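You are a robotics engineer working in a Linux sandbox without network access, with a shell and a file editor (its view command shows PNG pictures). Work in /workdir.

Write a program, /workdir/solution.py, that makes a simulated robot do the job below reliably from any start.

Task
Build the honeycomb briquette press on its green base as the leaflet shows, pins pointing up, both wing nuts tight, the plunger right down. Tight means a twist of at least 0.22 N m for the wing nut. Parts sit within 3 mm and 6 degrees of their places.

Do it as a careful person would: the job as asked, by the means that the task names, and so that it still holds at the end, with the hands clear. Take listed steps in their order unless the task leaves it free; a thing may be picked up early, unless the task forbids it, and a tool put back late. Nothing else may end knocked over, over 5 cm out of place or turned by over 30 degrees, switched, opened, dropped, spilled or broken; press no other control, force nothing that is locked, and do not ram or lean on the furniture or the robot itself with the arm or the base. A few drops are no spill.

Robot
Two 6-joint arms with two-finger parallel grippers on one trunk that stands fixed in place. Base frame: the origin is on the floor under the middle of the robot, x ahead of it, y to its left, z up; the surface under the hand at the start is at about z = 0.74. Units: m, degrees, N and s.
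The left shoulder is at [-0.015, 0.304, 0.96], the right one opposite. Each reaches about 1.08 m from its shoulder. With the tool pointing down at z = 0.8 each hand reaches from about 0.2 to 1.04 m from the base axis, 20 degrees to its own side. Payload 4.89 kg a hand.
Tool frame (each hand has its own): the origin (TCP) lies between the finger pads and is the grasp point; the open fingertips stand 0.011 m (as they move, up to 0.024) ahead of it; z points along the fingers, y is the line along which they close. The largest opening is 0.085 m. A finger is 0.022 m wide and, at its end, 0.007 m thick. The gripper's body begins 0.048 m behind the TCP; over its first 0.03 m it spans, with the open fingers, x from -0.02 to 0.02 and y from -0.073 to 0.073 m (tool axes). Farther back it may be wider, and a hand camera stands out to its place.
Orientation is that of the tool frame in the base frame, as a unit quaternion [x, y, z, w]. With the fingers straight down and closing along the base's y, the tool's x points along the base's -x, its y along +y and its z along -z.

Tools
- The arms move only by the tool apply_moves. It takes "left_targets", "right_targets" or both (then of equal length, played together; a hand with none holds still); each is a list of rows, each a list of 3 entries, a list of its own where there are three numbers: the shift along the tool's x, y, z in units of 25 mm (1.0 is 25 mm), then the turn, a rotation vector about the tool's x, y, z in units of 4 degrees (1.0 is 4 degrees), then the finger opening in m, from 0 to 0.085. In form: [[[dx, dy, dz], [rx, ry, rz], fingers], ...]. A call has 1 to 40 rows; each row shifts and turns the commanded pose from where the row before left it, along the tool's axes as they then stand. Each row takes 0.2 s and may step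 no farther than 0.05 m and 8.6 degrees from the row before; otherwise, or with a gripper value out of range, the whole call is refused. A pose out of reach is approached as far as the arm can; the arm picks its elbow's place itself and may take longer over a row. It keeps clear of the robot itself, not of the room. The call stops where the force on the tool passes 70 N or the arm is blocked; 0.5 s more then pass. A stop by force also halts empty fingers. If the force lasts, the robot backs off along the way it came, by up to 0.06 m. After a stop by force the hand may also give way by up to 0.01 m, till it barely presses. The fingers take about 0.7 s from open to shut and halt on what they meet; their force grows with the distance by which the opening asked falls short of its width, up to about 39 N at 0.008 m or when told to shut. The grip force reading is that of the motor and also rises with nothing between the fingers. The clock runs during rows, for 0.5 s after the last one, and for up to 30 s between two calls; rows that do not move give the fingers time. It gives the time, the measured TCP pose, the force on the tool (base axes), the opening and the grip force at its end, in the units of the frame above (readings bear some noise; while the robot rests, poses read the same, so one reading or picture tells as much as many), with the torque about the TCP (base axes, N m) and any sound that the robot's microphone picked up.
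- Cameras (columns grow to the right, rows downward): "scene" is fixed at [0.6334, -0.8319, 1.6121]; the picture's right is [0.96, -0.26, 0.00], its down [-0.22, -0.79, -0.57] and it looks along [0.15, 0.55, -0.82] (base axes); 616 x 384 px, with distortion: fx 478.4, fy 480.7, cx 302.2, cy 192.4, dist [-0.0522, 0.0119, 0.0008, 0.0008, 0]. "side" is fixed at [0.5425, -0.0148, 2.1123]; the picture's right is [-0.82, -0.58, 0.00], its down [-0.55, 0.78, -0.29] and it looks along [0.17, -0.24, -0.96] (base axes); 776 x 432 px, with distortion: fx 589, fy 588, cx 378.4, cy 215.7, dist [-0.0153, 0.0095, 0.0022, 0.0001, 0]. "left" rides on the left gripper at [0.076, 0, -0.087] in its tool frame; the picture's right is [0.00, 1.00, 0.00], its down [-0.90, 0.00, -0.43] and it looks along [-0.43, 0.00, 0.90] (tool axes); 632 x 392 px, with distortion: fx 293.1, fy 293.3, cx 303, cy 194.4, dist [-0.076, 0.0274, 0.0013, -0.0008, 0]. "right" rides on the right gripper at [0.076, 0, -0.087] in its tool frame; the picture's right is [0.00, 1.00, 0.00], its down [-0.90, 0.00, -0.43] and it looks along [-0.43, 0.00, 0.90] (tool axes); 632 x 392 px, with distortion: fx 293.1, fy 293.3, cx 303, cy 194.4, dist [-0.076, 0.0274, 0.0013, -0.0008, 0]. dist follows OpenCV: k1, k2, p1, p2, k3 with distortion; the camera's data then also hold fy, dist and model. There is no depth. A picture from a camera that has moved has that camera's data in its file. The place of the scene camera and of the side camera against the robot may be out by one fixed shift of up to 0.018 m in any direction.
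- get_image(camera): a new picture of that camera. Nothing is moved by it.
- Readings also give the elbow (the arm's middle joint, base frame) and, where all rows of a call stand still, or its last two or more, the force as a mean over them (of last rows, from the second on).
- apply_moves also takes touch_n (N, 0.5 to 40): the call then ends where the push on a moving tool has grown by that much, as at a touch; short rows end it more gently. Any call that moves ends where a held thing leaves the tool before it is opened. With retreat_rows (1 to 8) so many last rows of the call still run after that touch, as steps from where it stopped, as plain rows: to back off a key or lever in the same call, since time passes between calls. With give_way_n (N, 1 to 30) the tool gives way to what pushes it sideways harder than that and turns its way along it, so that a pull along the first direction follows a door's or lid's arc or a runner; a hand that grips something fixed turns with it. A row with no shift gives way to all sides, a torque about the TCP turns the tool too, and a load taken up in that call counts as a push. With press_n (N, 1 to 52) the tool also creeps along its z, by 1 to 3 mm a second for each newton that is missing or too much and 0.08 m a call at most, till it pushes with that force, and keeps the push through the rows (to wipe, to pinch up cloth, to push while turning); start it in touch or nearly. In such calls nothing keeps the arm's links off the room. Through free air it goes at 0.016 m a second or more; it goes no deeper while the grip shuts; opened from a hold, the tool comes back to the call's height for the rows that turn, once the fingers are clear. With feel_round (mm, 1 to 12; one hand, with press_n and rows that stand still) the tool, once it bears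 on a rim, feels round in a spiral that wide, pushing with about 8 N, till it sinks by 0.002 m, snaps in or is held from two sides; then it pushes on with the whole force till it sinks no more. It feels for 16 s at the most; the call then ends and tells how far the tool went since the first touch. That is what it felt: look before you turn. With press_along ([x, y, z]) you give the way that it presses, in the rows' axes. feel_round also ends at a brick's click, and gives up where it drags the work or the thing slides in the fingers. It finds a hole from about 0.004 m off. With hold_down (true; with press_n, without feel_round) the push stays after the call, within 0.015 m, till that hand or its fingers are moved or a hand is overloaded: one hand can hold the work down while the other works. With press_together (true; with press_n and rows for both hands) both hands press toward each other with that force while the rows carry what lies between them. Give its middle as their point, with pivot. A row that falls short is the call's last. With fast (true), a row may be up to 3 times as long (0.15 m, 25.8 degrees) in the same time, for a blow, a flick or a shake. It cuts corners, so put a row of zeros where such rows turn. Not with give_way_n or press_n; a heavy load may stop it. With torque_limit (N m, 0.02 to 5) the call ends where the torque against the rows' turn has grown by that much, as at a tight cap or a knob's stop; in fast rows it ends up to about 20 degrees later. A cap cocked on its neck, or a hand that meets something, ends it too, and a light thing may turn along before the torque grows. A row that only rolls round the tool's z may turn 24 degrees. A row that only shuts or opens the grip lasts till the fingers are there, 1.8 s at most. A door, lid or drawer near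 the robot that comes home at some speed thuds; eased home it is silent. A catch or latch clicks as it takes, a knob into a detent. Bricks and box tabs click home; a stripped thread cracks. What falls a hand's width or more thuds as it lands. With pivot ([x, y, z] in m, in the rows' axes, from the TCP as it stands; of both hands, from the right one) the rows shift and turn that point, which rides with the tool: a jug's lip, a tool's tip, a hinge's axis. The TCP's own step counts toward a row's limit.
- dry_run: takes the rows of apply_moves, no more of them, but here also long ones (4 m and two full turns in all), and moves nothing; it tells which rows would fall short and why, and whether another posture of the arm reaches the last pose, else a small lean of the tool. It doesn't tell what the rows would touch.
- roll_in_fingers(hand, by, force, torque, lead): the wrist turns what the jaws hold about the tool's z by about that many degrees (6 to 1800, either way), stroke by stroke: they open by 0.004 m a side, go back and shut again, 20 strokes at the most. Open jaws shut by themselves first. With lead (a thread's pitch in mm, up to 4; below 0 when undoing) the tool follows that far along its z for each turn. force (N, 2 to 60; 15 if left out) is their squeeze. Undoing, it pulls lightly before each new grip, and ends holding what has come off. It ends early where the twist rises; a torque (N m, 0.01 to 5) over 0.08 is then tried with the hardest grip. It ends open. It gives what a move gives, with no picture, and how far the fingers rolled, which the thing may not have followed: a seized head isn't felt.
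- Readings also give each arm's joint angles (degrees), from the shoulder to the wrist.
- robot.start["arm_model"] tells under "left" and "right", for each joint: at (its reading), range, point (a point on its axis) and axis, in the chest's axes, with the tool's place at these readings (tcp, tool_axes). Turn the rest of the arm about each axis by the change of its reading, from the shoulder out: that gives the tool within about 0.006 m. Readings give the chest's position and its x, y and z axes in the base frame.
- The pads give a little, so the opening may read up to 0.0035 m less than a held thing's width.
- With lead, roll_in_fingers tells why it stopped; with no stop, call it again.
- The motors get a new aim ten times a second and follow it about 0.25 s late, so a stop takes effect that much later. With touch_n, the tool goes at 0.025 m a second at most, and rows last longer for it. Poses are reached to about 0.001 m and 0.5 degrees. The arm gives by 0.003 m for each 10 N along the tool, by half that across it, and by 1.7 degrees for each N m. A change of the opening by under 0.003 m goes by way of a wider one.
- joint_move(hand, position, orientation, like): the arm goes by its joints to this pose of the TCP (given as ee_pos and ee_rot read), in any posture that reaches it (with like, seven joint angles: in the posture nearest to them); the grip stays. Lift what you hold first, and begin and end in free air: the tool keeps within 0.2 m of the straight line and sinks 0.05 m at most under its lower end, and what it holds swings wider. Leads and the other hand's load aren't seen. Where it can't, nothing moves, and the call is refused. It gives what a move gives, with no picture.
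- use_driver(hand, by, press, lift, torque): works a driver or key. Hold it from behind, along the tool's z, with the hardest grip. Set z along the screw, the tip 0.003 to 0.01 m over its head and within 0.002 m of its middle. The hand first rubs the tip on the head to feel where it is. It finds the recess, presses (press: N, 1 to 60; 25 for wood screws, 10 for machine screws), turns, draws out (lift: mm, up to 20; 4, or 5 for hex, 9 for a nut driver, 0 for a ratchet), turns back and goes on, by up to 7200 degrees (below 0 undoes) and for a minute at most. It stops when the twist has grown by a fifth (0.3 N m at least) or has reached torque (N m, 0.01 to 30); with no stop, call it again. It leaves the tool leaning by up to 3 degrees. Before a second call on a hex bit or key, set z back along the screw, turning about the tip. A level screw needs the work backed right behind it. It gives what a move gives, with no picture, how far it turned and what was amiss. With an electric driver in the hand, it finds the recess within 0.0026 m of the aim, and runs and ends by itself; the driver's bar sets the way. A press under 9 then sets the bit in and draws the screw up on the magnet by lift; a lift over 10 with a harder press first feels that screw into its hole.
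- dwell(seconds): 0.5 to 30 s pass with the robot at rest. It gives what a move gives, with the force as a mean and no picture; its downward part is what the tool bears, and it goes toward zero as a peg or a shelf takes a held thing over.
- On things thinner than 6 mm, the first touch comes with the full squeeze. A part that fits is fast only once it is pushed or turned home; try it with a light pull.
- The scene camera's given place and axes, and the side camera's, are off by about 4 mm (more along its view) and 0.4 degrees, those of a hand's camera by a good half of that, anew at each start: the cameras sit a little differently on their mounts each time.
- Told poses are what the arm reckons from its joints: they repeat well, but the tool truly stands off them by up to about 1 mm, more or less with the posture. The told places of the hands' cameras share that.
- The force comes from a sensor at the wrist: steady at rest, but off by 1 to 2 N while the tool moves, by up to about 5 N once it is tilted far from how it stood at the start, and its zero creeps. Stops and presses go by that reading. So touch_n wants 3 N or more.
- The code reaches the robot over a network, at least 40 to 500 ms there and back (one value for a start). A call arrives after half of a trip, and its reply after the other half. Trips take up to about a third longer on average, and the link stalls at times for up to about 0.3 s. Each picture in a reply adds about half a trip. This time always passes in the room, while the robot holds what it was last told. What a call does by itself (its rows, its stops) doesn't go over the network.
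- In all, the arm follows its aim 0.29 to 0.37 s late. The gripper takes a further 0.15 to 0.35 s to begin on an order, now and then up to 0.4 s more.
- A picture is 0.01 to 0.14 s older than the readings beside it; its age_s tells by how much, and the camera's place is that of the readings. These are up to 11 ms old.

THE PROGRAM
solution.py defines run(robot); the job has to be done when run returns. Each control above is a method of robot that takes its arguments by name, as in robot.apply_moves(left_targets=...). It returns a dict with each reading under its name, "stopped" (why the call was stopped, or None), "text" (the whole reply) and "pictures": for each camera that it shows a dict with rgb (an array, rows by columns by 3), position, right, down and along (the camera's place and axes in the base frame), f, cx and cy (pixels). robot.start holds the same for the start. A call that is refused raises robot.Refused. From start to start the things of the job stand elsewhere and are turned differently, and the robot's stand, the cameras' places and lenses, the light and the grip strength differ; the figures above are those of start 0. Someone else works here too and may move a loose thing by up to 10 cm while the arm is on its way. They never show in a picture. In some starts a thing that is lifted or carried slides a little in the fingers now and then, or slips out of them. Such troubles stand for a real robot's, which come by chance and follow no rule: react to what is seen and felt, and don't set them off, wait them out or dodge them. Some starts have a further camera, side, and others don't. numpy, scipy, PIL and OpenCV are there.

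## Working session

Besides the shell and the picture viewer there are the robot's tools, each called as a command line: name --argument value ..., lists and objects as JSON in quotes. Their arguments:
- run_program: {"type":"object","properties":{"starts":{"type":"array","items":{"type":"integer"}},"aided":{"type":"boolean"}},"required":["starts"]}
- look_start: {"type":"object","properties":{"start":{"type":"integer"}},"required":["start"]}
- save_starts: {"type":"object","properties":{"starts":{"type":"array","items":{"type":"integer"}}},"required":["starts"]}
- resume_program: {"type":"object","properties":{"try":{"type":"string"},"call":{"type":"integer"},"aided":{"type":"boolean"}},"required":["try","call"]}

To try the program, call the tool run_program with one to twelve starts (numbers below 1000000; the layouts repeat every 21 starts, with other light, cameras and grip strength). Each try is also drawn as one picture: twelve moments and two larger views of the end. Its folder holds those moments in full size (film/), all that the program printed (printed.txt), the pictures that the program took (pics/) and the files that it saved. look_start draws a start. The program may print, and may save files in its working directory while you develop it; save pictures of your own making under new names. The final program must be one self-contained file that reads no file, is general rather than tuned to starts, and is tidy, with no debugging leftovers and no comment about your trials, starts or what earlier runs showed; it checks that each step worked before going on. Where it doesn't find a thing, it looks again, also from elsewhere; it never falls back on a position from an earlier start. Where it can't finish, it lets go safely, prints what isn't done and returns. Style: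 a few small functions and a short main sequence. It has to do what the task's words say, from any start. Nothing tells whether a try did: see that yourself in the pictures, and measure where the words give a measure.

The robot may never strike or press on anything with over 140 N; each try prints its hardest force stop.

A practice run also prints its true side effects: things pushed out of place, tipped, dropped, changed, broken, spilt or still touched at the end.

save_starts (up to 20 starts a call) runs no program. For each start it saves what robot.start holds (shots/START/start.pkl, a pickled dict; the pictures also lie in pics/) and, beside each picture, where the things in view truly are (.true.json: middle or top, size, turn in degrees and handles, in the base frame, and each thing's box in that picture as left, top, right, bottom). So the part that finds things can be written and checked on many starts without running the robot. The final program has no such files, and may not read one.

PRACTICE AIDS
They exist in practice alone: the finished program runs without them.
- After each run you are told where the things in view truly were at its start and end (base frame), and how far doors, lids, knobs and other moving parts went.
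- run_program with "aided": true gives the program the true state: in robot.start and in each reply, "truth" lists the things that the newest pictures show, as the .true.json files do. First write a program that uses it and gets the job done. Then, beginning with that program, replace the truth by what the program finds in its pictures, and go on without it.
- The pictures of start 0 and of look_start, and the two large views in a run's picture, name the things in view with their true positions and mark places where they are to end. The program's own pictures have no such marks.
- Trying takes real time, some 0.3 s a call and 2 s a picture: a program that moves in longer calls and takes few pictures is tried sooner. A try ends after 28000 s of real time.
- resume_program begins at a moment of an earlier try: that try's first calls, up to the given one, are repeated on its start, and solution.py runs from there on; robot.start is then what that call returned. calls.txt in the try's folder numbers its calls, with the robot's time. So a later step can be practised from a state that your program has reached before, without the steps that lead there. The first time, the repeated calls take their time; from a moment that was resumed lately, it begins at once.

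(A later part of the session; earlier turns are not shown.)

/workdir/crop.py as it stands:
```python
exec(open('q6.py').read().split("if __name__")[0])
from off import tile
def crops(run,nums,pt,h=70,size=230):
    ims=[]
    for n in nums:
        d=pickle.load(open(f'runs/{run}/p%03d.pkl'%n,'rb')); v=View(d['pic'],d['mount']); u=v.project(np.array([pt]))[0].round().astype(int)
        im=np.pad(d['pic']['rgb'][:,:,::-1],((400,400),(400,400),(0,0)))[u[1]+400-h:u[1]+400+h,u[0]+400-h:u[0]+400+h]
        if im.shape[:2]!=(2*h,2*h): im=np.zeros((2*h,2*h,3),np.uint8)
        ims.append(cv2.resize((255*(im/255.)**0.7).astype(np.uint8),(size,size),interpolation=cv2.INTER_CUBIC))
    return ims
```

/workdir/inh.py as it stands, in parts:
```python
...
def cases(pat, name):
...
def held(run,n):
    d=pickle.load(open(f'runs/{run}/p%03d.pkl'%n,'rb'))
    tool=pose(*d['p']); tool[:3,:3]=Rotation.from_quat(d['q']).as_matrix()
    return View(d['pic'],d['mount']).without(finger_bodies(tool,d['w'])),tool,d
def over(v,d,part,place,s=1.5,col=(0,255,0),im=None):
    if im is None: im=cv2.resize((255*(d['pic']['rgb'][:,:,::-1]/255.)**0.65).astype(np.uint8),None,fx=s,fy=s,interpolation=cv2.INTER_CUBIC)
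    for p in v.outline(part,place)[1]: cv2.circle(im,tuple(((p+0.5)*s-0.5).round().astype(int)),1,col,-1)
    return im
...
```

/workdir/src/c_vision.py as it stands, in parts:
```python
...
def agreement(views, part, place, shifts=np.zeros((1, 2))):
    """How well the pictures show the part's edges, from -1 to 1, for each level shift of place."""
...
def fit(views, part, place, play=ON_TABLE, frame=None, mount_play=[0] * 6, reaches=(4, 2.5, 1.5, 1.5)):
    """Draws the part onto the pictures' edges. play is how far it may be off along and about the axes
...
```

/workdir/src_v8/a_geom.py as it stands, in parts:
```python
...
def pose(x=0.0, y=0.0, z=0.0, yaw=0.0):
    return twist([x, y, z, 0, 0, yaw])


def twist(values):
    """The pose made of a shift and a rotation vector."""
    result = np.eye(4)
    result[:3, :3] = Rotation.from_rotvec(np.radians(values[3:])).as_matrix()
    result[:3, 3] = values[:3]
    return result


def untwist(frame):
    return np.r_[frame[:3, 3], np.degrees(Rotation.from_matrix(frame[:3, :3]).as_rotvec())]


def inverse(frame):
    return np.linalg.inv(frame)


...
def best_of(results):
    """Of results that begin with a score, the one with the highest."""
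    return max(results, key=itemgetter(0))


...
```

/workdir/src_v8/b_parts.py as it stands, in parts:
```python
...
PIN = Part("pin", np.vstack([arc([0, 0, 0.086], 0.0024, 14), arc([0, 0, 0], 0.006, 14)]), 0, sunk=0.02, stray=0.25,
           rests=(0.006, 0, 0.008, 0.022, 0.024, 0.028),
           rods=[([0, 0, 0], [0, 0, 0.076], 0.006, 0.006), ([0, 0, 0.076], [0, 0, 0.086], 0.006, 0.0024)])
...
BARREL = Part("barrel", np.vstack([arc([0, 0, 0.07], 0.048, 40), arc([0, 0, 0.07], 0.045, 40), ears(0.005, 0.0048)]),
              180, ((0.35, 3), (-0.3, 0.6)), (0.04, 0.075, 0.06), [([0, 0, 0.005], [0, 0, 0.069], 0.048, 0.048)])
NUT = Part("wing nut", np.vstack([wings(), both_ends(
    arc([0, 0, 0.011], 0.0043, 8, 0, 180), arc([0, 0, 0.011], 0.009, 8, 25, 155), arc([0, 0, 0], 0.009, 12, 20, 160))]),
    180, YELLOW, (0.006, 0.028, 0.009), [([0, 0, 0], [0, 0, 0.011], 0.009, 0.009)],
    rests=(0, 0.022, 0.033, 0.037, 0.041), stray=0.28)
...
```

View /workdir/v/a.png

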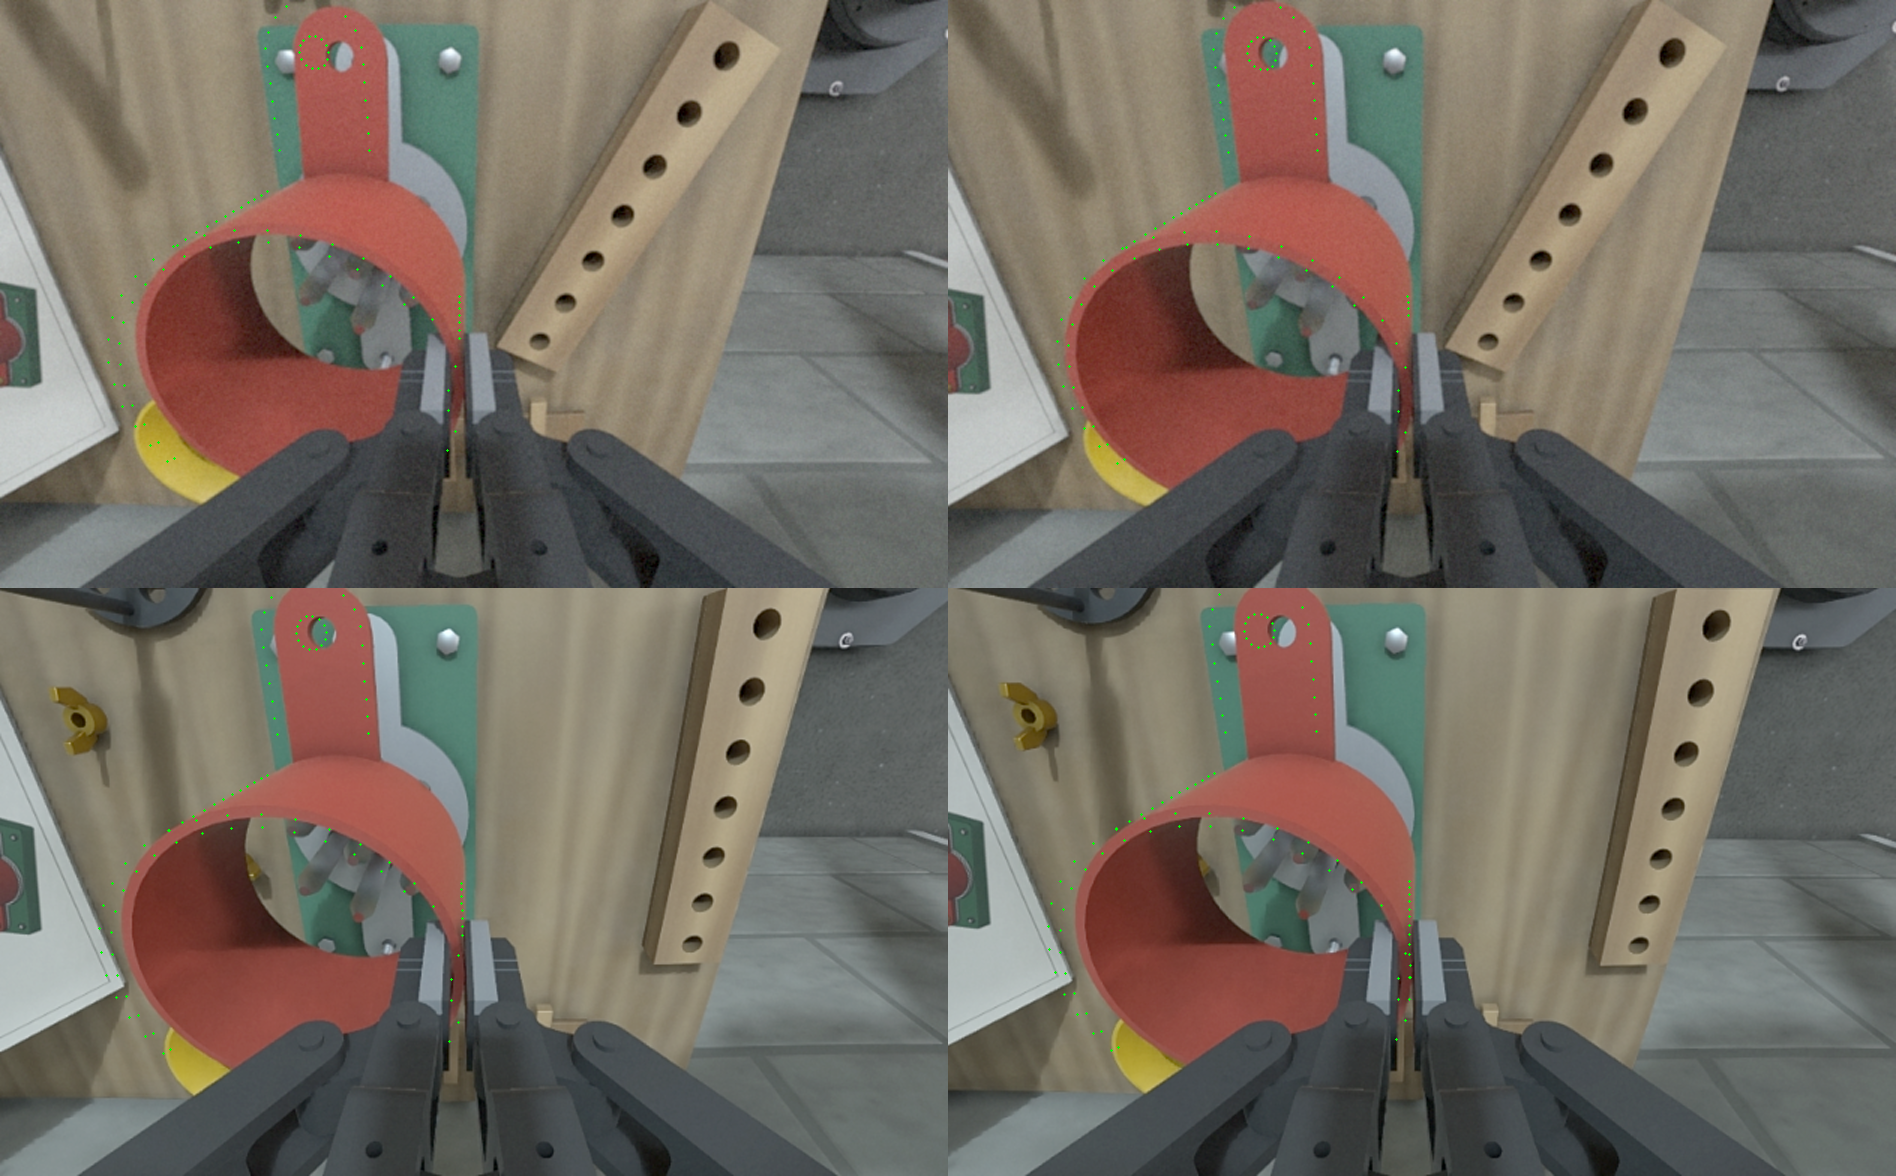

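```bash
cd /workdir && cat > inh2.py <<'EOF'
import sys
exec(open('inh.py').read().split("if __name__")[0])
def mm(T):
    d = untwist(T); return '[%.1f %.1f %.1f | %.1f %.1f %.1f]' % (*(d[:3] * 1e3), *d[3:])
for run,n,grip,l,nxt in cases('02[0-6]*','barrel'):
    v,tool,d=held(run,n); part=BARREL; res=[]
    for slide,droop in product((0,0.004,0.008),(0,-2,-4,-6)):
        p=tool@twist([0,0,0.02+slide,droop,0,0])@pose(z=-0.02)@grip
        p=fit([v],part,p,(0.003,0.001,0.003,3,3,2),tool@pose(z=0.02),reaches=(8,6,4,2.5,1.5,1.5))
        res.append((agreement([v],part,p)[0],p))
    s,p=best_of(res)
    print(run[:11],n,l[15:],'->','%.2f'%s,mm(pose(z=-0.02)@inverse(tool)@p@inverse(grip)@pose(z=0.02)),'n',sum(r[0]>s-0.03 for r in res),'first %.2f'%res[0][0],nxt[8:26])
EOF
OMP_NUM_THREADS=1 python3 inh2.py
```

```text
020_start20 205 [0.68 0.54 0.3  0.26] [0.0 0.2 0.7 | -0.6 -0.1 0.5] -> 0.77 [-0.5 0.6 0.6 | -0.5 0.2 1.3] n 8 first 0.77 [-0.3 -0.3 2.1 | 0
020_start21 202 [0.8  0.55 0.33 0.28] [-0.2 0.1 0.4 | -0.7 0.1 -0.6] -> 0.80 [-0.2 0.3 0.4 | -0.7 0.1 -0.6] n 7 first 0.80 [1.1 -0.5 2.1 | 0.
020_start22 219 [0.78 0.57 0.3  0.23] [0.0 -0.2 0.5 | -0.7 0.1 0.1] -> 0.78 [0.1 0.1 0.5 | -0.7 0.1 0.1] n 9 first 0.78 [-0.7 -1.3 3.6 | -
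020_start23 219 [0.8  0.57 0.31 0.26] [0.4 -0.5 0.3 | -0.5 0.1 0.2] -> 0.80 [0.4 -0.4 0.3 | -0.6 0.0 0.2] n 9 first 0.80 [-0.8 -0.8 4.0 | -
020_start24 219 [0.68 0.64 0.31 0.25] [0.8 0.6 -0.6 | -0.1 -0.3 0.4] -> 0.77 [0.7 -0.1 0.9 | -0.9 0.2 -0.0] n 7 first 0.77 [-0.5 -0.4 1.5 | -
020_start25 202 [0.45 0.63 0.37 0.25] [-1.2 0.3 1.7 | -0.2 0.1 1.2] -> 0.77 [-0.5 0.7 0.4 | -0.8 -0.1 0.7] n 6 first 0.76 [-0.6 -0.9 2.9 | -
020_start26 222 [0.48 0.56 0.66 0.47] [-0.0 0.5 6.5 | -0.6 0.2 0.2] -> 0.78 [0.1 0.7 6.2 | -0.8 0.2 0.1] n 6 first 0.59 [0.1 -0.9 -0.5 | -
020_start27 205 [0.76 0.55 0.38 0.26] [-0.6 0.6 0.3 | -0.6 -0.2 1.0] -> 0.76 [-0.9 0.6 0.7 | -0.4 -0.1 1.3] n 8 first 0.76 [0.4 -0.2 19.6 | -
021_start23 316 [0.8  0.41 0.29 0.25] [-0.3 0.6 -1.7 | -0.9 0.4 -0.0] -> 0.80 [0.0 1.0 -2.1 | -1.1 0.3 -0.2] n 7 first 0.80 [0.3 -0.6 -0.8 | -
021_start24 276 [0.57 0.3  0.25 0.08] [-0.1 0.0 -1.5 | -0.8 0.3 -0.5] -> 0.77 [1.4 0.8 -3.8 | -0.7 -0.0 -1.5] n 3 first 0.77 [-0.1 0.1 17.0 | 0
021_start25 256 [0.38 0.28 0.33 0.27] [-0.3 0.1 -0.0 | 0.5 -0.0 -0.8] -> 0.75 [-1.6 1.4 3.5 | -0.8 0.4 1.9] n 7 first 0.41 [-0.2 -0.9 24.9 | 
021_start25 270 [0.22 0.13 0.24 0.15] [0.8 0.5 8.2 | -0.1 -1.6 -0.7] -> 0.50 [1.2 1.1 5.3 | -0.8 -4.5 -2.6] n 2 first 0.27 [1.0 -0.0 16.4 | -
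021_start25 284 [ 0.28  0.06 -0.01 -0.05] [0.2 0.2 -0.4 | 0.2 0.5 0.7] -> 0.53 [2.1 -0.3 -3.4 | -2.6 5.9 -2.6] n 1 first 0.53 [0.6 -0.4 18.0 | -
021_start25 299 [0.49 0.36 0.13 0.12] [0.2 -0.1 0.2 | -0.6 -1.0 -0.1] -> 0.51 [0.8 0.8 -1.7 | -1.6 -0.8 -0.8] n 5 first 0.50 [0.4 -2.2 -0.4 | -
021_start25 331 [0.76 0.44 0.31 0.22] [-1.4 0.1 0.4 | -0.7 0.2 -0.0] -> 0.77 [-1.4 0.3 0.5 | -0.6 0.2 -0.0] n 5 first 0.77 [0.5 -0.9 0.1 | -0
021_start26 273 [0.32 0.25 0.4  0.23] [0.3 0.4 7.5 | -1.2 0.3 -1.1] -> 0.77 [-1.6 1.1 6.4 | -1.7 0.6 1.8] n 7 first 0.34 [0.3 0.5 18.9 | -0
021_start26 287 [0.35 0.21 0.18 0.07] [0.0 0.2 -0.2 | -0.4 -0.7 -0.5] -> 0.55 [3.1 0.2 0.6 | -0.6 -6.7 -4.8] n 1 first 0.41 [-0.4 -0.2 19.0 | 
021_start26 326 [0.8  0.55 0.29 0.26] [0.3 0.5 -0.3 | -0.7 0.2 0.4] -> 0.80 [0.4 0.8 -0.5 | -0.8 0.2 0.3] n 8 first 0.79 [0.1 -0.9 -0.2 | -
021_start27 256 [0.76 0.38 0.27 0.19] [0.1 0.9 -1.3 | -0.0 1.0 -0.1] -> 0.78 [1.1 1.4 -2.6 | -0.7 0.8 -0.8] n 4 first 0.78 [0.9 -0.2 2.7 | -0
021_start27 282 [0.78 0.52 0.37 0.24] [0.2 1.3 -1.1 | -0.0 -0.9 0.2] -> 0.78 [-0.1 1.3 -1.3 | -0.1 -0.9 0.2] n 3 first 0.78 [-0.6 0.1 3.8 | 0.
022_start28 332 [0.65 0.64 0.38 0.27] [0.2 0.7 0.1 | -0.4 -0.6 0.5] -> 0.77 [-0.2 0.6 1.3 | -0.9 0.2 0.7] n 6 first 0.77 [0.3 -0.8 0.6 | -0
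022_start29 348 [0.77 0.65 0.34 0.28] [0.1 -0.4 0.9 | -0.7 0.2 0.3] -> 0.78 [0.2 -0.1 0.9 | -0.8 0.2 0.3] n 5 first 0.77 [0.8 -1.1 1.1 | 0.
022_start31 311 [0.76 0.44 0.27 0.19] [0.8 -0.5 0.6 | -0.8 0.2 -0.5] -> 0.76 [0.8 -0.2 0.7 | -0.7 0.2 -0.5] n 5 first 0.68 [1.0 -0.6 1.7 | 0.
024_start28 274 [0.75 0.64 0.36 0.25] [-0.0 0.3 0.4 | -0.8 -0.0 0.8] -> 0.76 [-0.0 0.5 1.0 | -0.8 0.1 0.8] n 6 first 0.76 [1.7 -1.0 15.8 | 0
024_start29 203 [0.77 0.63 0.3  0.24] [-0.0 0.1 0.6 | -1.0 0.2 -0.3] -> 0.77 [0.1 0.4 0.6 | -1.0 0.2 -0.3] n 6 first 0.77 [0.4 -0.5 -0.3 | -
024_start30 220 [0.81 0.58 0.33 0.29] [-0.4 0.4 0.1 | -0.7 0.1 0.2] -> 0.81 [-0.3 0.6 -0.0 | -0.8 0.1 0.1] n 9 first 0.81 [0.2 -0.3 3.7 | 0.
024_start31 229 [0.76 0.51 0.28 0.22] [0.2 -0.8 0.3 | -0.7 0.2 0.2] -> 0.76 [0.3 -0.5 0.3 | -0.7 0.2 0.2] n 5 first 0.76 [1.2 -0.5 1.8 | 0.
025_start29 203 [0.77 0.63 0.3  0.25] [-0.4 -0.5 0.5 | -1.1 0.3 0.2] -> 0.77 [-0.3 -0.2 0.7 | -1.0 0.3 0.2] n 7 first 0.77 [1.4 -0.6 1.1 | -0
025_start30 405 [0.61 0.65 0.28 0.2 ] [-1.7 0.7 1.5 | -0.3 0.5 1.6] -> 0.78 [-0.9 1.3 0.0 | -0.9 0.2 1.1] n 9 first 0.78 [0.1 -0.5 -1.1 | -
025_start31 220 [0.75 0.54 0.36 0.26] [0.2 -0.0 0.5 | -0.7 0.2 0.7] -> 0.76 [0.1 0.1 0.8 | -0.5 0.3 0.8] n 5 first 0.67 [-0.2 -0.6 3.8 | -
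026_start32 220 [0.79 0.57 0.29 0.23] [0.1 -0.3 0.7 | -0.7 0.1 -0.6] -> 0.79 [0.2 -0.0 0.6 | -0.9 0.1 -0.7] n 8 first 0.79 [0.2 -0.6 -0.2 | -
026_start33 246 [0.3  0.2  0.36 0.31] [-0.2 0.9 7.6 | -0.9 -0.2 -0.8] -> 0.75 [-2.7 1.4 6.9 | -1.4 0.1 2.4] n 2 first 0.37 [0.5 -0.7 19.1 | -
026_start33 260 [0.36 0.19 0.15 0.04] [-0.5 0.2 0.0 | 0.1 0.6 -0.5] -> 0.43 [0.7 -0.6 -0.7 | -0.6 -1.4 -2.6] n 1 first 0.43 [0.3 -0.6 18.8 | -
026_start33 274 [0.49 0.27 0.12 0.14] [-0.1 -0.4 -0.0 | -0.2 -0.2 0.9] -> 0.75 [-2.9 -0.3 -0.3 | -0.3 0.0 4.7] n 3 first 0.47 [-0.2 -0.7 19.6 | 
026_start33 289 [0.36 0.28 0.22 0.1 ] [-0.0 0.1 0.3 | 0.6 -0.3 -0.4] -> 0.71 [-0.8 -0.0 -0.7 | -2.0 -4.6 2.3] n 3 first 0.35 [0.1 -0.9 -0.3 | -
026_start33 321 [0.48 0.63 0.36 0.3 ] [-1.3 0.7 1.2 | -0.4 0.2 1.2] -> 0.75 [-1.0 1.0 0.5 | -0.7 0.2 1.0] n 7 first 0.75 [0.3 -0.5 -0.8 | -
026_start34 203 [0.77 0.65 0.32 0.26] [0.2 -0.2 0.7 | -0.7 -0.0 0.1] -> 0.77 [0.1 0.0 0.8 | -0.7 0.0 0.1] n 8 first 0.77 [0.8 -0.7 1.7 | -0
026_start36 220 [0.79 0.38 0.29 0.22] [-0.5 -0.0 -0.2 | -0.4 0.2 0.0] -> 0.79 [-0.4 0.1 -0.2 | -0.4 0.2 -0.0] n 5 first 0.79 [-0.3 -0.1 -0.4 | 
026_start37 220 [0.8  0.66 0.32 0.24] [0.0 0.1 0.7 | -0.8 0.1 -0.7] -> 0.80 [0.1 0.3 0.6 | -0.9 0.0 -0.7] n 7 first 0.80 [1.0 -0.9 1.9 | -0
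026_start38 223 [0.8  0.59 0.41 0.32] [-0.1 0.6 0.6 | -0.3 0.2 0.6] -> 0.79 [-0.1 0.7 0.7 | -0.3 0.2 0.6] n 6 first 0.79 [0.4 -0.6 3.3 | -0
026_start39 238 [0.8  0.48 0.3  0.22] [-0.9 -0.5 0.8 | -0.8 0.0 -0.1] -> 0.80 [-0.9 -0.2 0.9 | -0.7 0.0 -0.0] n 5 first 0.80 [0.8 -0.6 1.6 | -0
```

```bash
cd /workdir && grep -v "^  #" runs/026_start35/log.txt | sed -E 's/ +/ /g; s/ w 0.*//' | cut -c1-170 | sed -n 8,110p
```

```text
rack 0.49642057802393946 [ 0.7047 -0.2684 0.7403 0. 0. 45. ]
fitting wing nut 0.0132 0.0040
free seat 0.006 [ 0.8994 -0.4313 0.7424 0. 0. 134.7623]
take wing nut [ 0.8819 -0.4177 0.7403 0. 0. -7.3578] margin 0.0132 lean 0 way [0.021 0. 0.016 0. 0. 0. ]
relook wing nut [0.5561] [-0.3 0.5 0.0 | 0.0 0.0 -1.0]
easiest wing nut [ 0.8994 -0.4313 0.7424 0. 0. 134.7623] margin 0.0096
route wing nut foot 0.780 19
in hand wing nut [0.59 0.47 0.2 0.16] [0.5 -0.2 0.0 | 0.0 -0.4 -0.0]
lowered [0.1 -0.1 -2.2 | -0.2 0.0 0.2] [-0.4 0.6 1.5] [-0.1 -0.08 -0.01]
placed wing nut [0.503] [-0.7 -0.4 -1.6 | -1.3 0.8 0.8]
take lifting plate [ 0.8942 -0.1848 0.7543 0. 0. -37.3826] margin 0.0027 lean 0 way [0.066 0. 0.001 0. 0. 0. ]
relook lifting plate [0.8929] [-1.6 0.1 0.0 | 0.0 0.0 -0.1]
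easiest lifting plate [ 0.8147 -0.3744 0.7623 0. 0. 44.7623] margin 0.0016
route lifting plate foot 0.849 12
in hand lifting plate [0.88 0.75 0.24 0.24] [0.3 0.4 0.2 | -0.0 -0.4 -0.3]
lowered [0.2 0.5 25.0 | -0.1 -0.0 -0.3] [-1.4 1.1 0.7] [-0.06 -0.14 0.01]
felt [-1.2 0.8 3.4 | -0.0 2.8 -0.1] [0. 0.4 1.6]
lowered [-1.3 0.8 -0.1 | -0.1 0.2 0.1] [ 0.6 0.7 -0.7] [-0.01 -0.03 0.01]
placed lifting plate [0.864] [-0.9 0.8 -0.7 | 0.2 -0.6 -0.3]
press lifting plate -0.1 [-0.5 0.2 1.4]
press lifting plate -0.1 [-0.1 0.3 1.5]
review [0.85 0.8 0.84 0.74 0.48 0.37 0.66 0.59 0.55 0.51 0.46 0.4 0.39]
take pin [ 0.7059 -0.2689 0.7463 0. 0. 45.4605] margin 0.0141 lean 0 way [0. 0. 0.061 0. 0. 0. ]
relook pin [0.3753] [3.8 0.3 0.0 | 0.0 0.0 0.2]
easiest pin [ 0.8417 -0.3818 0.7483 0. 0. -15.2377] margin 0.0150
route pin foot 0.784 10
in hand pin [0.21 0.3 0.2 0.33] [0.0 0.1 12.0 | -0.2 -0.0 0.0]
lowered [0.6 0.6 8.3 | 0.0 -0.2 0.1] [0. 0.7 1. ] [-0.1 0.01 -0.01]
placed pin [-0.0443] [-0.1 -0.0 -0.3 | -0.4 -0.2 0.0]
spot pin [0.25 0.25 0.22 0.21] 0.68 [ 0.8627 -0.3823 0.776 58.3506 95.545 -7.3263] tilt 112 -> [ 0.8627 -0.3823 0.776 58.3506 95.545 -7.3263]
sight 0.25 +0.025 [0.4 0.9 2.0 | 0.0 0.0 0.0]
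sight 0.25 +0.014 [1.2 2.6 0.1 | 1.7 -0.8 0.7]
fitting pin -0.1473 0.0120
fitting pin 0.0014 0.0120
free seat -0.009040978814315304 [ 0.6287 -0.3005 0.7464 84.9771 34.9923 34.9923]
shove pin 7.79978167202998e-05 [ 0.948 -0.4378 0.7654 80.3681 -161.062 -0. ] [ 0.8985 -0.4005 0.7654 80.3681 -161.062 -0. ]
spot pin [0.21 0.21 0.21 0.21] 0.87 [ 0.8276 -0.4797 0.7454 52.1734 101.1934 109.4805] tilt 90 -> [ 0.8276 -0.4797 0.7454 52.1734 101.1934 109.4805]
sight 0.33 +0.054 [-0.3 -0.0 6.0 | 0.4 2.0 -0.0]
sight 0.39 +0.082 [-0.5 0.1 -0.5 | 0.0 0.0 -0.0]
fitting pin -0.0118 0.0120
fitting pin 0.0010 0.0120
free seat 0.006 [ 0.9554 -0.4627 0.7464 75.6378 -58.2886 -58.2886]
take pin [ 0.8319 -0.4763 0.7454 38.6827 103.5305 103.4141] margin 0.0010 lean 0 way [ -0. -0.005 0.008 -69.282 69.282 69.282]
easiest pin [ 0.9554 -0.4627 0.7464 75.6378 -58.2886 -58.2886] margin 0.0106
route pin foot 0.783 20
lowered [-0.0 -0.9 0.1 | 0.1 -0.1 0.0] [-1. 0.8 1.5] [-0.1 -0.13 -0.02]
placed pin [0.6393] [0.9 -2.7 -1.0 | -0.8 -0.4 0.0]
sight 0.08 -0.011 [3.5 0.3 30.5 | 0.0 -0.0 0.0]
sight 0.05 +0.004 [-4.6 -0.2 32.9 | 0.0 6.0 0.0]
spot pin [0.21 0.13 0.07 0.06] 0.62 [ 0.9397 -0.5711 0.7479 30.3357 -88.8511 -40.5461] tilt 91 -> [ 0.9397 -0.5711 0.7479 30.3357 -88.8511 -40.5461]
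sight 0.37 +0.035 [-1.1 1.1 1.4 | -1.4 -1.4 0.0]
sight 0.42 +0.097 [-0.5 0.4 -3.0 | 1.4 1.4 -0.0]
fitting pin -0.0036 0.0120
fitting pin 0.0135 0.0120
free seat 0.006 [ 0.9554 -0.4627 0.7464 75.6378 -58.2886 -58.2886]
take pin [ 0.9415 -0.5693 0.7479 66.519 -75.642 -74.0032] margin 0.0135 lean 1 way [ -0. -0.005 0.008 -69.282 69.282 69.282]
TROUBLE pin the hand met something
spot pin [ 0.07 0.03 0.02 -0. ] 0.53 [ 0.9401 -0.5707 0.7486 5.6064 -93.3779 -15.0941] tilt 93 -> [ 0.9401 -0.5707 0.7486 5.6064 -93.3779 -15.0941]
sight 0.34 +0.012 [-0.3 1.5 1.9 | -1.9 -0.5 0.1]
sight 0.43 +0.093 [0.1 -1.0 -2.5 | 0.0 0.0 -0.0]
fitting pin -0.0055 0.0120
fitting pin 0.0125 0.0120
free seat 0.006 [ 0.9554 -0.4627 0.7464 75.6378 -58.2886 -58.2886]
take pin [ 0.9407 -0.5703 0.7486 67.2824 -77.9262 -73.7199] margin 0.0125 lean 3 way [ -0. -0.005 0.008 -69.282 69.282 69.282]
easiest pin [ 0.9554 -0.4627 0.7464 75.6378 -58.2886 -58.2886] margin 0.0109
route pin foot 0.780 6
lowered [-0.3 1.7 -0.4 | -0.0 -0.1 -0.2] [-0.4 0.6 1.6] [-0.1 -0.12 0. ]
placed pin [0.6398] [-0.8 -2.7 -0.9 | -0.6 -0.1 -0.0]
sight 0.45 +0.107 [-0.5 -0.0 -0.5 | 0.0 -0.0 0.0]
sight 0.43 +0.102 [0.0 0.0 -0.5 | 0.0 -0.0 0.0]
fitting pin 0.0087 0.0120
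free seat 0.0018316453524027838 [ 0.6873 -0.4164 0.7403 0. 0. 44.7623]
take pin [ 0.9562 -0.462 0.7463 75.6378 -58.2886 -58.2886] margin 0.0087 lean 30 way [ 0. 0.0005 0.068 -46.7238 -46.7238 -80.9279]
easiest pin [ 0.6873 -0.4164 0.7403 0. 0. 44.7623] margin 0.0014
route pin foot 0.897 38
lowered [0.1 -0.6 -0.2 | -0.2 -0.1 0.0] [-0.6 -2.5 -4.3] [-0.3 -0.56 0.33]
placed pin [0.2676] [-0.4 -0.4 0.1 | 0.2 0.8 -0.0]
take pin [ 0.6873 -0.4164 0.7403 -0. -0. -150.2377] margin 0.0150 lean 0 way [0. 0. 0.061 0. 0. 0. ]
relook pin [0.5888] [-0.5 0.6 0.0 | 0.0 0.0 0.2]
easiest pin [ 0.8417 -0.3818 0.7483 0. 0. -15.2377] margin 0.0150
route pin foot 0.784 18
in hand pin [0.37 0.14 0.1 0.19] [-0.1 0.4 -0.0 | 0.3 -0.1 0.0]
lowered [0.2 -0.0 -0.2 | -0.1 -0.2 -0.1] [-1.1 1.6 2. ] [-0.25 -0.15 0.01]
placed pin [0.2992] [0.2 0.9 0.1 | 0.2 -0.3 -0.1]
take pin [ 0.7284 -0.2462 0.7463 0. 0. 45.5389] margin 0.0142 lean 0 way [0. 0. 0.061 0. 0. 0. ]
relook pin [0.424] [-0.7 0.9 0.0 | 0.0 0.0 0.2]
easiest pin [ 0.8219 -0.4015 0.7483 0. 0. -75.2377] margin -0.0004
route pin foot 0.784 18
in hand pin [0.52 0.17 0.22 0.2 ] [0.2 1.4 0.3 | 0.3 -0.0 -0.0]
lowered [0.0 0.6 -0.2 | -0.2 -0.1 0.2] [-1.3 1. 1. ] [-0.14 -0.18 0.01]
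placed pin [0.6207] [0.3 0.5 -0.3 | 0.1 -0.5 -0.1]
take pin [ 0.6835 -0.2917 0.7463 -0. -0. -134.5399] margin 0.0142 lean 0 way [0. 0. 0.061 0. 0. 0. ]
relook pin [0.7185] [0.5 -0.3 0.0 | 0.0 0.0 -0.0]
easiest pin [ 0.8346 -0.3547 0.7483 0. 0. -75.2377] margin 0.0093
route pin foot 0.784 9
TROUBLE pin it slipped out of the fingers
LOST pin [ 0.6897 -0.2932 0.7791 0.5813 -0.4244 -132.0779]
spot pin [0.48 0.46 0.4 0.33] 0.33 [ 0.6836 -0.2912 0.7612 0.1119 0.5315 -54.5938] tilt 1 -> [ 0.6834 -0.2906 0.7623 0. 0. 0.3058]
spot pin [0.41 0.38 0.38 0.35] 0.33 [ 0.6668 -0.4826 0.7998 120.2079 61.9665 -19.5444] tilt 134 -> [ 0.6832 -0.2909 0.7623 0. 0. -0.3974]
spot pin [-0.83 -0.84 -0.86 -0.89] 0.36 [ 0.809 -0.5615 0.7486 -13.211 -24.2393 -69.3429] tilt 26 -> [ 0.809 -0.5615 0.7486 -13.211 -24.2393 -69.3429]
take pin [ 0.6834 -0.2906 0.7623 -0. -0. -134.6942] margin 0.0149 lean 0 way [0. 0. 0.061 0. 0. 0. ]
relook pin [0.422] [-0.1 0.0 0.0 | 0.0 0.0 -0.4]
TROUBLE pin the fingers did not close on it properly
```

```bash
cd /workdir && grep -v "^  #" runs/026_start35/log.txt | sed -E 's/ +/ /g; s/ w 0.*//' | cut -c1-170 | sed -n 111,160p; grep -n -A12 "easiest pin \[ *0.8346" runs/026_start35/log.txt | cut -c1-170 | head -24; grep -E "^(spot pin|take pin|relook pin)" -B1 runs/026_start35/log.txt | grep -E "picture|spot" | cut -c1-60 | head -40
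```

```text
spot pin [0.42 0.37 0.33 0.27] 0.28 [ 0.8425 -0.3836 0.7514 22.2951 -1.1145 -99.371 ] tilt 20 -> [ 0.6835 -0.2906 0.7623 0. 0. 0.1533]
spot pin [0.36 0.35 0.33 0.33] 0.34 [ 0.6023 -0.3828 0.8197 -122.0296 -114.2562 38.4546] tilt 153 -> [ 0.8017 -0.1692 0.7463 0. 0. -0.0291]
spot pin [-0.81 -0.85 -0.88 -0.91] 0.37 [ 0.7944 -0.5377 0.8195 155.701 -57.4518 27.7401] tilt 158 -> [ 0.7944 -0.5377 0.8195 155.701 -57.4518 27.7401]
spot pin [-0.77 -0.83 -0.88 -0.92] 0.38 [ 0.5637 -0.3955 0.7454 20.4638 27.0088 84.7361] tilt 31 -> [ 0.5637 -0.3955 0.7454 20.4638 27.0088 84.7361]
take pin [ 0.6835 -0.2906 0.7623 -0. -0. -134.8467] margin 0.0149 lean 0 way [0. 0. 0.061 0. 0. 0. ]
relook pin [0.4123] [0.1 0.1 0.0 | 0.0 0.0 0.2]
TROUBLE pin the fingers did not close on it properly
spot pin [0.39 0.34 0.29 0.24] 0.28 [ 0.8229 -0.4026 0.7525 -15.3765 11.1723 -6.3292] tilt 19 -> [ 0.6834 -0.2908 0.7623 0. 0. 0.1503]
spot pin [0.35 0.35 0.32 0.32] 0.33 [ 0.636 -0.3363 0.7496 0.2342 1.5436 -39.792 ] tilt 2 -> [ 0.8017 -0.168 0.7463 0. 0. 0.182 ]
spot pin [-0.81 -0.81 -0.82 -0.86] 0.39 [ 0.653 -0.3193 0.7467 16.7424 -0.3883 -55.2084] tilt 16 -> [ 0.653 -0.3193 0.7467 16.7424 -0.3883 -55.2084]
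spot pin [-0.84 -0.88 -0.9 -0.98] 0.4 [ 0.8177 -0.5719 0.7313 -9.1924 -8.4707 113.7431] tilt 11 -> [ 0.8177 -0.5719 0.7313 -9.1924 -8.4707 113.7431]
fitting pin 0.0150 0.0120
free seat 0.006 [ 0.7576 -0.5156 0.7403 0. 0. 44.7623]
take pin [ 0.8177 -0.5719 0.7313 3.6523 -9.9479 -20.8264] margin 0.0150 lean 40 way [ 0. 0.0028 0.052 -35.1763 35.1763 84.9232]
relook pin [0.1739] [-0.2 -3.4 0.4 | -0.3 -0.2 -1.6]
TROUBLE pin it is no longer there
spot pin [ 0.01 -0.03 -0.05 -0.06] 0.27 [ 0.8224 -0.4032 0.7554 -14.5872 13.8006 2.7221] tilt 20 -> [ 0.8224 -0.4032 0.7554 -14.5872 13.8006 2.7221]
spot pin [ 0.16 -0.14 -0.17 -0.18] 0.53 [ 0.7904 -0.5538 0.8331 -105.3541 144.3543 1.6344] tilt 178 -> [ 0.7904 -0.5538 0.8331 -105.3541 144.3543 1.6344]
fitting pin -0.2953 0.0120
fitting pin 0.0121 0.0120
free seat -0.009040978814315304 [ 0.6287 -0.3005 0.7464 84.9771 34.9923 34.9923]
shove pin -0.02318813346668011 [ 0.8152 -0.5669 0.7707 166.0579 69.4606 0. ] [ 0.7711 -0.5234 0.7707 166.0579 69.4606 0. ]
spot pin [ 0.03 0.03 0.01 -0.01] 0.29 [ 0.8431 -0.3829 0.7483 -14.6333 -22.1641 135.5889] tilt 21 -> [ 0.8431 -0.3829 0.7483 -14.6333 -22.1641 135.5889]
spot pin [-0.14 -0.19 -0.2 -0.21] 0.41 [ 0.7843 -0.5493 0.7471 1.0904 -2.1225 -1.6303] tilt 2 -> [ 0.7843 -0.5493 0.7471 1.0904 -2.1225 -1.6303]
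spot pin [-0.47 -0.6 -0.61 -0.61] 0.44 [ 0.7951 -0.5525 0.7464 2.5498 -2.6355 -53.1147] tilt 4 -> [ 0.7951 -0.5525 0.7464 2.5498 -2.6355 -53.1147]
take pin [ 0.7951 -0.5525 0.7464 4.656 -0.077 -143.0745] margin -0.0005 lean 4 way [0. 0. 0.061 0. 0. 0. ]
relook pin [0.2534] [-1.2 -1.4 -0.0 | -0.0 0.0 0.7]
TROUBLE pin the fingers did not close on it properly
spot pin [0.05 0.04 0. 0. ] 0.27 [ 0.8248 -0.401 0.7539 -0.6411 20.8324 103.627 ] tilt 18 -> [ 0.8248 -0.401 0.7539 -0.6411 20.8324 103.627 ]
spot pin [ 0.35 -0.12 -0.19 -0.19] 0.48 [ 0.6906 -0.5168 0.8233 -22.4154 -168.3466 32.8275] tilt 157 -> [ 0.6906 -0.5168 0.8233 -22.4154 -168.3466 32.8275]
fitting pin -0.2068 0.0120
fitting pin 0.0095 0.0120
free seat -0.009040978814315304 [ 0.6287 -0.3005 0.7464 84.9771 34.9923 34.9923]
shove pin -0.0016701126678190514 [ 0.6573 -0.5625 0.7673 62.3085 168.8717 0. ] [ 0.6976 -0.5154 0.7673 62.3085 168.8717 0. ]
spot pin [-0.3 -0.34 -0.37 -0.39] 0.25 [ 0.8236 -0.4028 0.759 -22.6084 -5.2108 -102.7306] tilt 20 -> [ 0.8236 -0.4028 0.759 -22.6084 -5.2108 -102.7306]
spot pin [-0.38 -0.4 -0.42 -0.43] 0.45 [ 0.7828 -0.5476 0.7499 -12.7718 -18.1196 64.4316] tilt 21 -> [ 0.7828 -0.5476 0.7499 -12.7718 -18.1196 64.4316]
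spot pin [ 0.32 0.3 0.24 -0.33] 0.42 [ 0.8453 -0.3805 0.7521 2.4505 -3.1498 17.1138] tilt 4 -> [ 0.8453 -0.3805 0.7521 2.4505 -3.1498 17.1138]
fitting pin 0.0087 0.0120
free seat 0.006 [ 0.7293 -0.5155 0.7403 0. 0. 14.7623]
take pin [ 0.7828 -0.5476 0.7499 -1.8963 -20.9237 5.1378] margin 0.0087 lean 51 way [ 0. 0.0028 0.068 -35.1763 -35.1763 -84.9232]
relook pin [-0.0682] [-3.5 -4.2 1.1 | 0.3 -0.0 0.8]
TROUBLE pin it is no longer there
spot pin [0.04 0.04 0.01 0. ] 0.29 [ 0.6824 -0.4447 0.8163 117.31 125.3032 -45.2626] tilt 150 -> [ 0.6824 -0.4447 0.8163 117.31 125.3032 -45.2626]
spot pin [-0.11 -0.2 -0.22 -0.24] 0.42 [ 0.823 -0.4013 0.7487 0.9166 -0.6223 176.5347] tilt 1 -> [ 0.823 -0.4013 0.7487 0.9166 -0.6223 176.5347]
spot pin [ 0.2 0.2 -0.34 -0.39] 0.37 [ 0.9888 -0.4853 0.8104 44.9346 141.3773 -20.1411] tilt 146 -> [ 0.9888 -0.4853 0.8104 44.9346 141.3773 -20.1411]
spot pin [ 0.22 0.19 -0.32 -0.4 ] 0.35 [ 0.6873 -0.4433 0.8188 -158.7409 -69.4022 38.449 ] tilt 155 -> [ 0.6873 -0.4433 0.8188 -158.7409 -69.4022 38.449 ]
fitting pin -0.0030 0.0120
fitting pin -0.0030 0.0120
shove pin -0.01614684238146478 [ 0.8114 -0.3757 0.7743 169.6246 60.2288 0. ] [ 0.8505 -0.4238 0.7743 169.6246 60.2288 0. ]
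spot pin [0.37 0.3 0.28 0.22] 0.31 [ 0.8421 -0.3823 0.7478 -0.6148 1.3277 -104.3814] tilt 1 -> [ 0.6834 -0.2906 0.7623 0. 0. 0.1913]
382:easiest pin [  0.8346  -0.3547   0.7483   0.       0.     -75.2377] margin 0.0093
383-  #282 apply 5  t826.0 [0.6828, -0.2923, 0.8495] F [-1.7, 0.9, 5.3] T [-0.13, -0.19, -0.01] w 0.0089 34.2 q6 134.1 
384-route pin foot 0.784 9
385-  #283 apply 11  t827.4 [0.6885, -0.2935, 0.8648] F [-1.6, 0.6, 1.1] T [-0.08, -0.23, 0.0] w 0.0 28.7 q6 131.4 stopped in row 3 (right hand): the held thing left the 
386-TROUBLE pin it slipped out of the fingers
387-LOST pin [   0.6897   -0.2932    0.7791    0.5813   -0.4244 -132.0779]
388-  #284 apply 2  t829.2 [0.6863, -0.2939, 0.8635] F [-0.7, 0.6, -0.4] T [-0.08, -0.12, 0.02] w 0.0161 0.0 q6 132.3 
389-  #285 apply 6  t831.4 [0.6859, -0.2939, 0.9133] F [-0.9, 0.8, -0.7] T [-0.12, -0.15, 0.0] w 0.0161 0.0 q6 132.3 
390-  #286 apply 19  t836.2 [0.843, -0.4033, 1.0113] F [-1.0, 1.5, -0.1] T [-0.22, -0.16, 0.01] w 0.0852 0.1 q6 36.7 
391-  #287 picture
392-  #288 apply 17  t841.1 [0.7863, -0.4031, 1.012] F [-0.5, 1.4, -0.3] T [-0.2, -0.09, 0.01] w 0.0852 0.1 q6 126.0 
393-  #289 picture
394-  #290 apply 9  t844.3 [0.8142, -0.3746, 0.925] F [-1.1, 0.9, 0.5] T [-0.13, -0.18, 0.02] w 0.0852 0.0 q6 128.5 
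  #83 picture
  #111 picture
spot pin [0.25 0.25 0.22 0.21] 0.68 [ 0.8627 -0.3823  0.776 
  #135 picture
spot pin [0.21 0.21 0.21 0.21] 0.87 [  0.8276  -0.4797   0.7
  #174 picture
spot pin [0.21 0.13 0.07 0.06] 0.62 [  0.9397  -0.5711   0.7
  #201 picture
spot pin [ 0.07  0.03  0.02 -0.  ] 0.53 [  0.9401  -0.5707  
  #245 picture
  #262 picture
  #279 picture
  #301 picture
spot pin [0.48 0.46 0.4  0.33] 0.33 [  0.6836  -0.2912   0.7
  #317 picture
spot pin [0.41 0.38 0.38 0.35] 0.33 [  0.6668  -0.4826   0.7
  #333 picture
spot pin [-0.83 -0.84 -0.86 -0.89] 0.36 [  0.809   -0.5615  
  #338 picture
  #358 picture
spot pin [0.42 0.37 0.33 0.27] 0.28 [  0.8425  -0.3836   0.7
  #374 picture
spot pin [0.36 0.35 0.33 0.33] 0.34 [   0.6023   -0.3828    
  #390 picture
spot pin [-0.81 -0.85 -0.88 -0.91] 0.37 [  0.7944  -0.5377  
  #406 picture
spot pin [-0.77 -0.83 -0.88 -0.92] 0.38 [ 0.5637 -0.3955  0.
  #411 picture
  #431 picture
spot pin [0.39 0.34 0.29 0.24] 0.28 [  0.8229  -0.4026   0.7
  #447 picture
spot pin [0.35 0.35 0.32 0.32] 0.33 [  0.636   -0.3363   0.7
  #463 picture
spot pin [-0.81 -0.81 -0.82 -0.86] 0.39 [  0.653   -0.3193  
  #479 picture
spot pin [-0.84 -0.88 -0.9  -0.98] 0.4 [  0.8177  -0.5719   
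  #484 picture
  #502 picture
spot pin [ 0.01 -0.03 -0.05 -0.06] 0.27 [  0.8224  -0.4032  
  #518 picture
```

```bash
cd /workdir && cat > inh3.py <<'EOF'
exec(open('inh.py').read().split("if __name__")[0])
ims=[]
v,tool,d=held('026_start35',83); im=over(v,d,PIN,pose(0.7059,-0.2689,0.7463,45.46),4); im=over(v,d,PIN,pose(0.7059,-0.2689,0.7463,45.46)@pose(0.0038,0.0003),4,(255,0,255),im); ims.append(im[300:1300,900:1500])
for run,n,name,part in [('026_start35',88,'pin',PIN),('026_start33',490,'wing',NUT)]:
    c=[c for c in cases(run,name) if c[1]==n][0]
    v,tool,d=held(run,n); im=over(v,d,replace(part,sunk=0),tool@c[2],4); ims.append(im[400:1400,900:1500])
cv2.imwrite('v/a.png',np.hstack(ims))
EOF
python3 inh3.py; grep -n -B14 "#490 picture" runs/026_start33/log.txt | cut -c1-170; grep -n -A14 "#490 picture" runs/026_start33/log.txt | cut -c1-170
```

```text
638-placed wing nut [0.493] [1.1 -0.3 -1.4 | -0.5 -1.7 0.5]
639-take wing nut [  0.7423  -0.5006   0.742    0.       0.     -44.8808] margin 0.0130 lean 0 way [0.     0.     0.0165 0.     0.     0.    ]
640-  #481 apply 17  t1302.4 [0.7437, -0.5016, 0.8246] F [0.6, -0.2, 1.1] T [0.05, 0.06, 0.02] w 0.014 0.1 q6 26.5 
641-  #482 apply 2  t1303.6 [0.7433, -0.5004, 0.8206] F [0.5, 0.0, 0.4] T [0.01, 0.05, 0.01] w 0.014 0.1 q6 26.6 
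642-  #483 apply 2  t1304.9 [0.7416, -0.5008, 0.8165] F [0.2, -0.2, 0.7] T [0.03, 0.0, 0.01] w 0.014 0.1 q6 26.5 
643-  #484 apply 2  t1306.1 [0.742, -0.4999, 0.8125] F [0.9, 0.1, 0.6] T [-0.03, 0.11, 0.03] w 0.014 0.0 q6 26.6 
644-  #485 picture
645-relook wing nut [0.5073] [-0.9 0.5 -0.0 | 0.0 0.0 1.9]
646-  #486 apply 9 {'touch_n': 8} t1309.2 [0.7424, -0.4987, 0.7831] F [0.1, -0.7, -0.3] T [0.1, 0.0, 0.03] w 0.014 0.1 q6 25.2 
647-  #487 apply 2  t1310.8 [0.7425, -0.4988, 0.782] F [0.4, -0.4, 0.2] T [0.06, 0.04, 0.01] w 0.0045 34.5 q6 25.2 
648-easiest wing nut [ 0.7507 -0.4355  0.7729  0.      0.     38.7118] margin 0.0013
649-  #488 apply 5  t1312.7 [0.7418, -0.4997, 0.7971] F [0.1, 0.8, -0.4] T [-0.1, -0.01, 0.01] w 0.0045 34.7 q6 25.1 
650-route wing nut foot 0.803 12
651-  #489 apply 15  t1316.6 [0.7503, -0.4349, 0.8448] F [1.0, -0.1, -0.2] T [0.02, 0.13, 0.01] w 0.0045 34.7 q6 -50.9 
652:  #490 picture
652:  #490 picture
653-in hand wing nut [-0.11 -0.29 -0.23 -0.1 ] [0.3 -0.1 12.0 | -0.0 -0.0 0.0] w 0.0045 grip [-0.00032, -0.0008, 0.03995, 0.11384, 179.78663, -0.13181]
654-  #491 apply 6 {'touch_n': 6} t1319.1 [0.7505, -0.4341, 0.852] F [0.6, -0.2, -1.2] T [0.03, 0.07, 0.01] w 0.0045 34.2 q6 -50.7 
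655-  #492 apply 3 {'touch_n': 6} t1320.6 [0.7503, -0.4349, 0.8483] F [1.7, 0.3, -0.5] T [-0.05, 0.22, 0.03] w 0.0045 34.4 q6 -50.8 
656-  #493 apply 3 {'touch_n': 6} t1322.0 [0.7502, -0.4349, 0.8455] F [0.5, 0.1, 0.6] T [-0.01, 0.04, 0.02] w 0.0045 34.6 q6 -50.8 
657-  #494 apply 30 {'touch_n': 6} t1326.8 [0.7506, -0.435, 0.8299] F [0.8, 0.2, 1.2] T [-0.03, 0.07, 0.02] w 0.0045 35.0 q6 -50.8 stopped in row 20 (right hand): TOUCH
658-lowered [0.3 -0.5 5.1 | -0.0 -0.2 -0.2] [0.8 0.2 1.2] [-0.03  0.07  0.02]
659-  #495 apply 13 {'torque_limit': 0.25} t1330.2 [0.7505, -0.4348, 0.83] F [0.4, 0.2, -0.9] T [0.0, 0.03, 0.01] w 0.0045 34.8 q6 128.6 
660-  #496 apply 18  t1334.8 [0.7507, -0.4346, 0.8298] F [0.3, -0.1, 0.4] T [0.0, 0.02, 0.03] w 0.0101 0.0 q6 -51.3 
661-  #497 apply 2  t1336.3 [0.7507, -0.4346, 0.8299] F [0.2, -0.1, 0.3] T [0.02, -0.01, 0.03] w 0.0 30.0 q6 -51.3 
662-TROUBLE wing nut the fingers missed the wings
663-  #498 apply 2  t1337.9 [0.7506, -0.4346, 0.8299] F [0.2, -0.3, 0.4] T [0.05, -0.01, 0.02] w 0.0101 0.1 q6 -51.3 
664-  #499 apply 7  t1340.2 [0.7502, -0.4343, 0.8793] F [0.8, -1.1, -0.4] T [0.14, 0.09, 0.01] w 0.0101 0.1 q6 -51.3 
665-  #500 apply 20  t1345.0 [0.8416, -0.4001, 1.0118] F [0.2, -0.6, 0.2] T [0.09, -0.01, 0.01] w 0.0851 0.1 q6 36.3 
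666-  #501 picture
```

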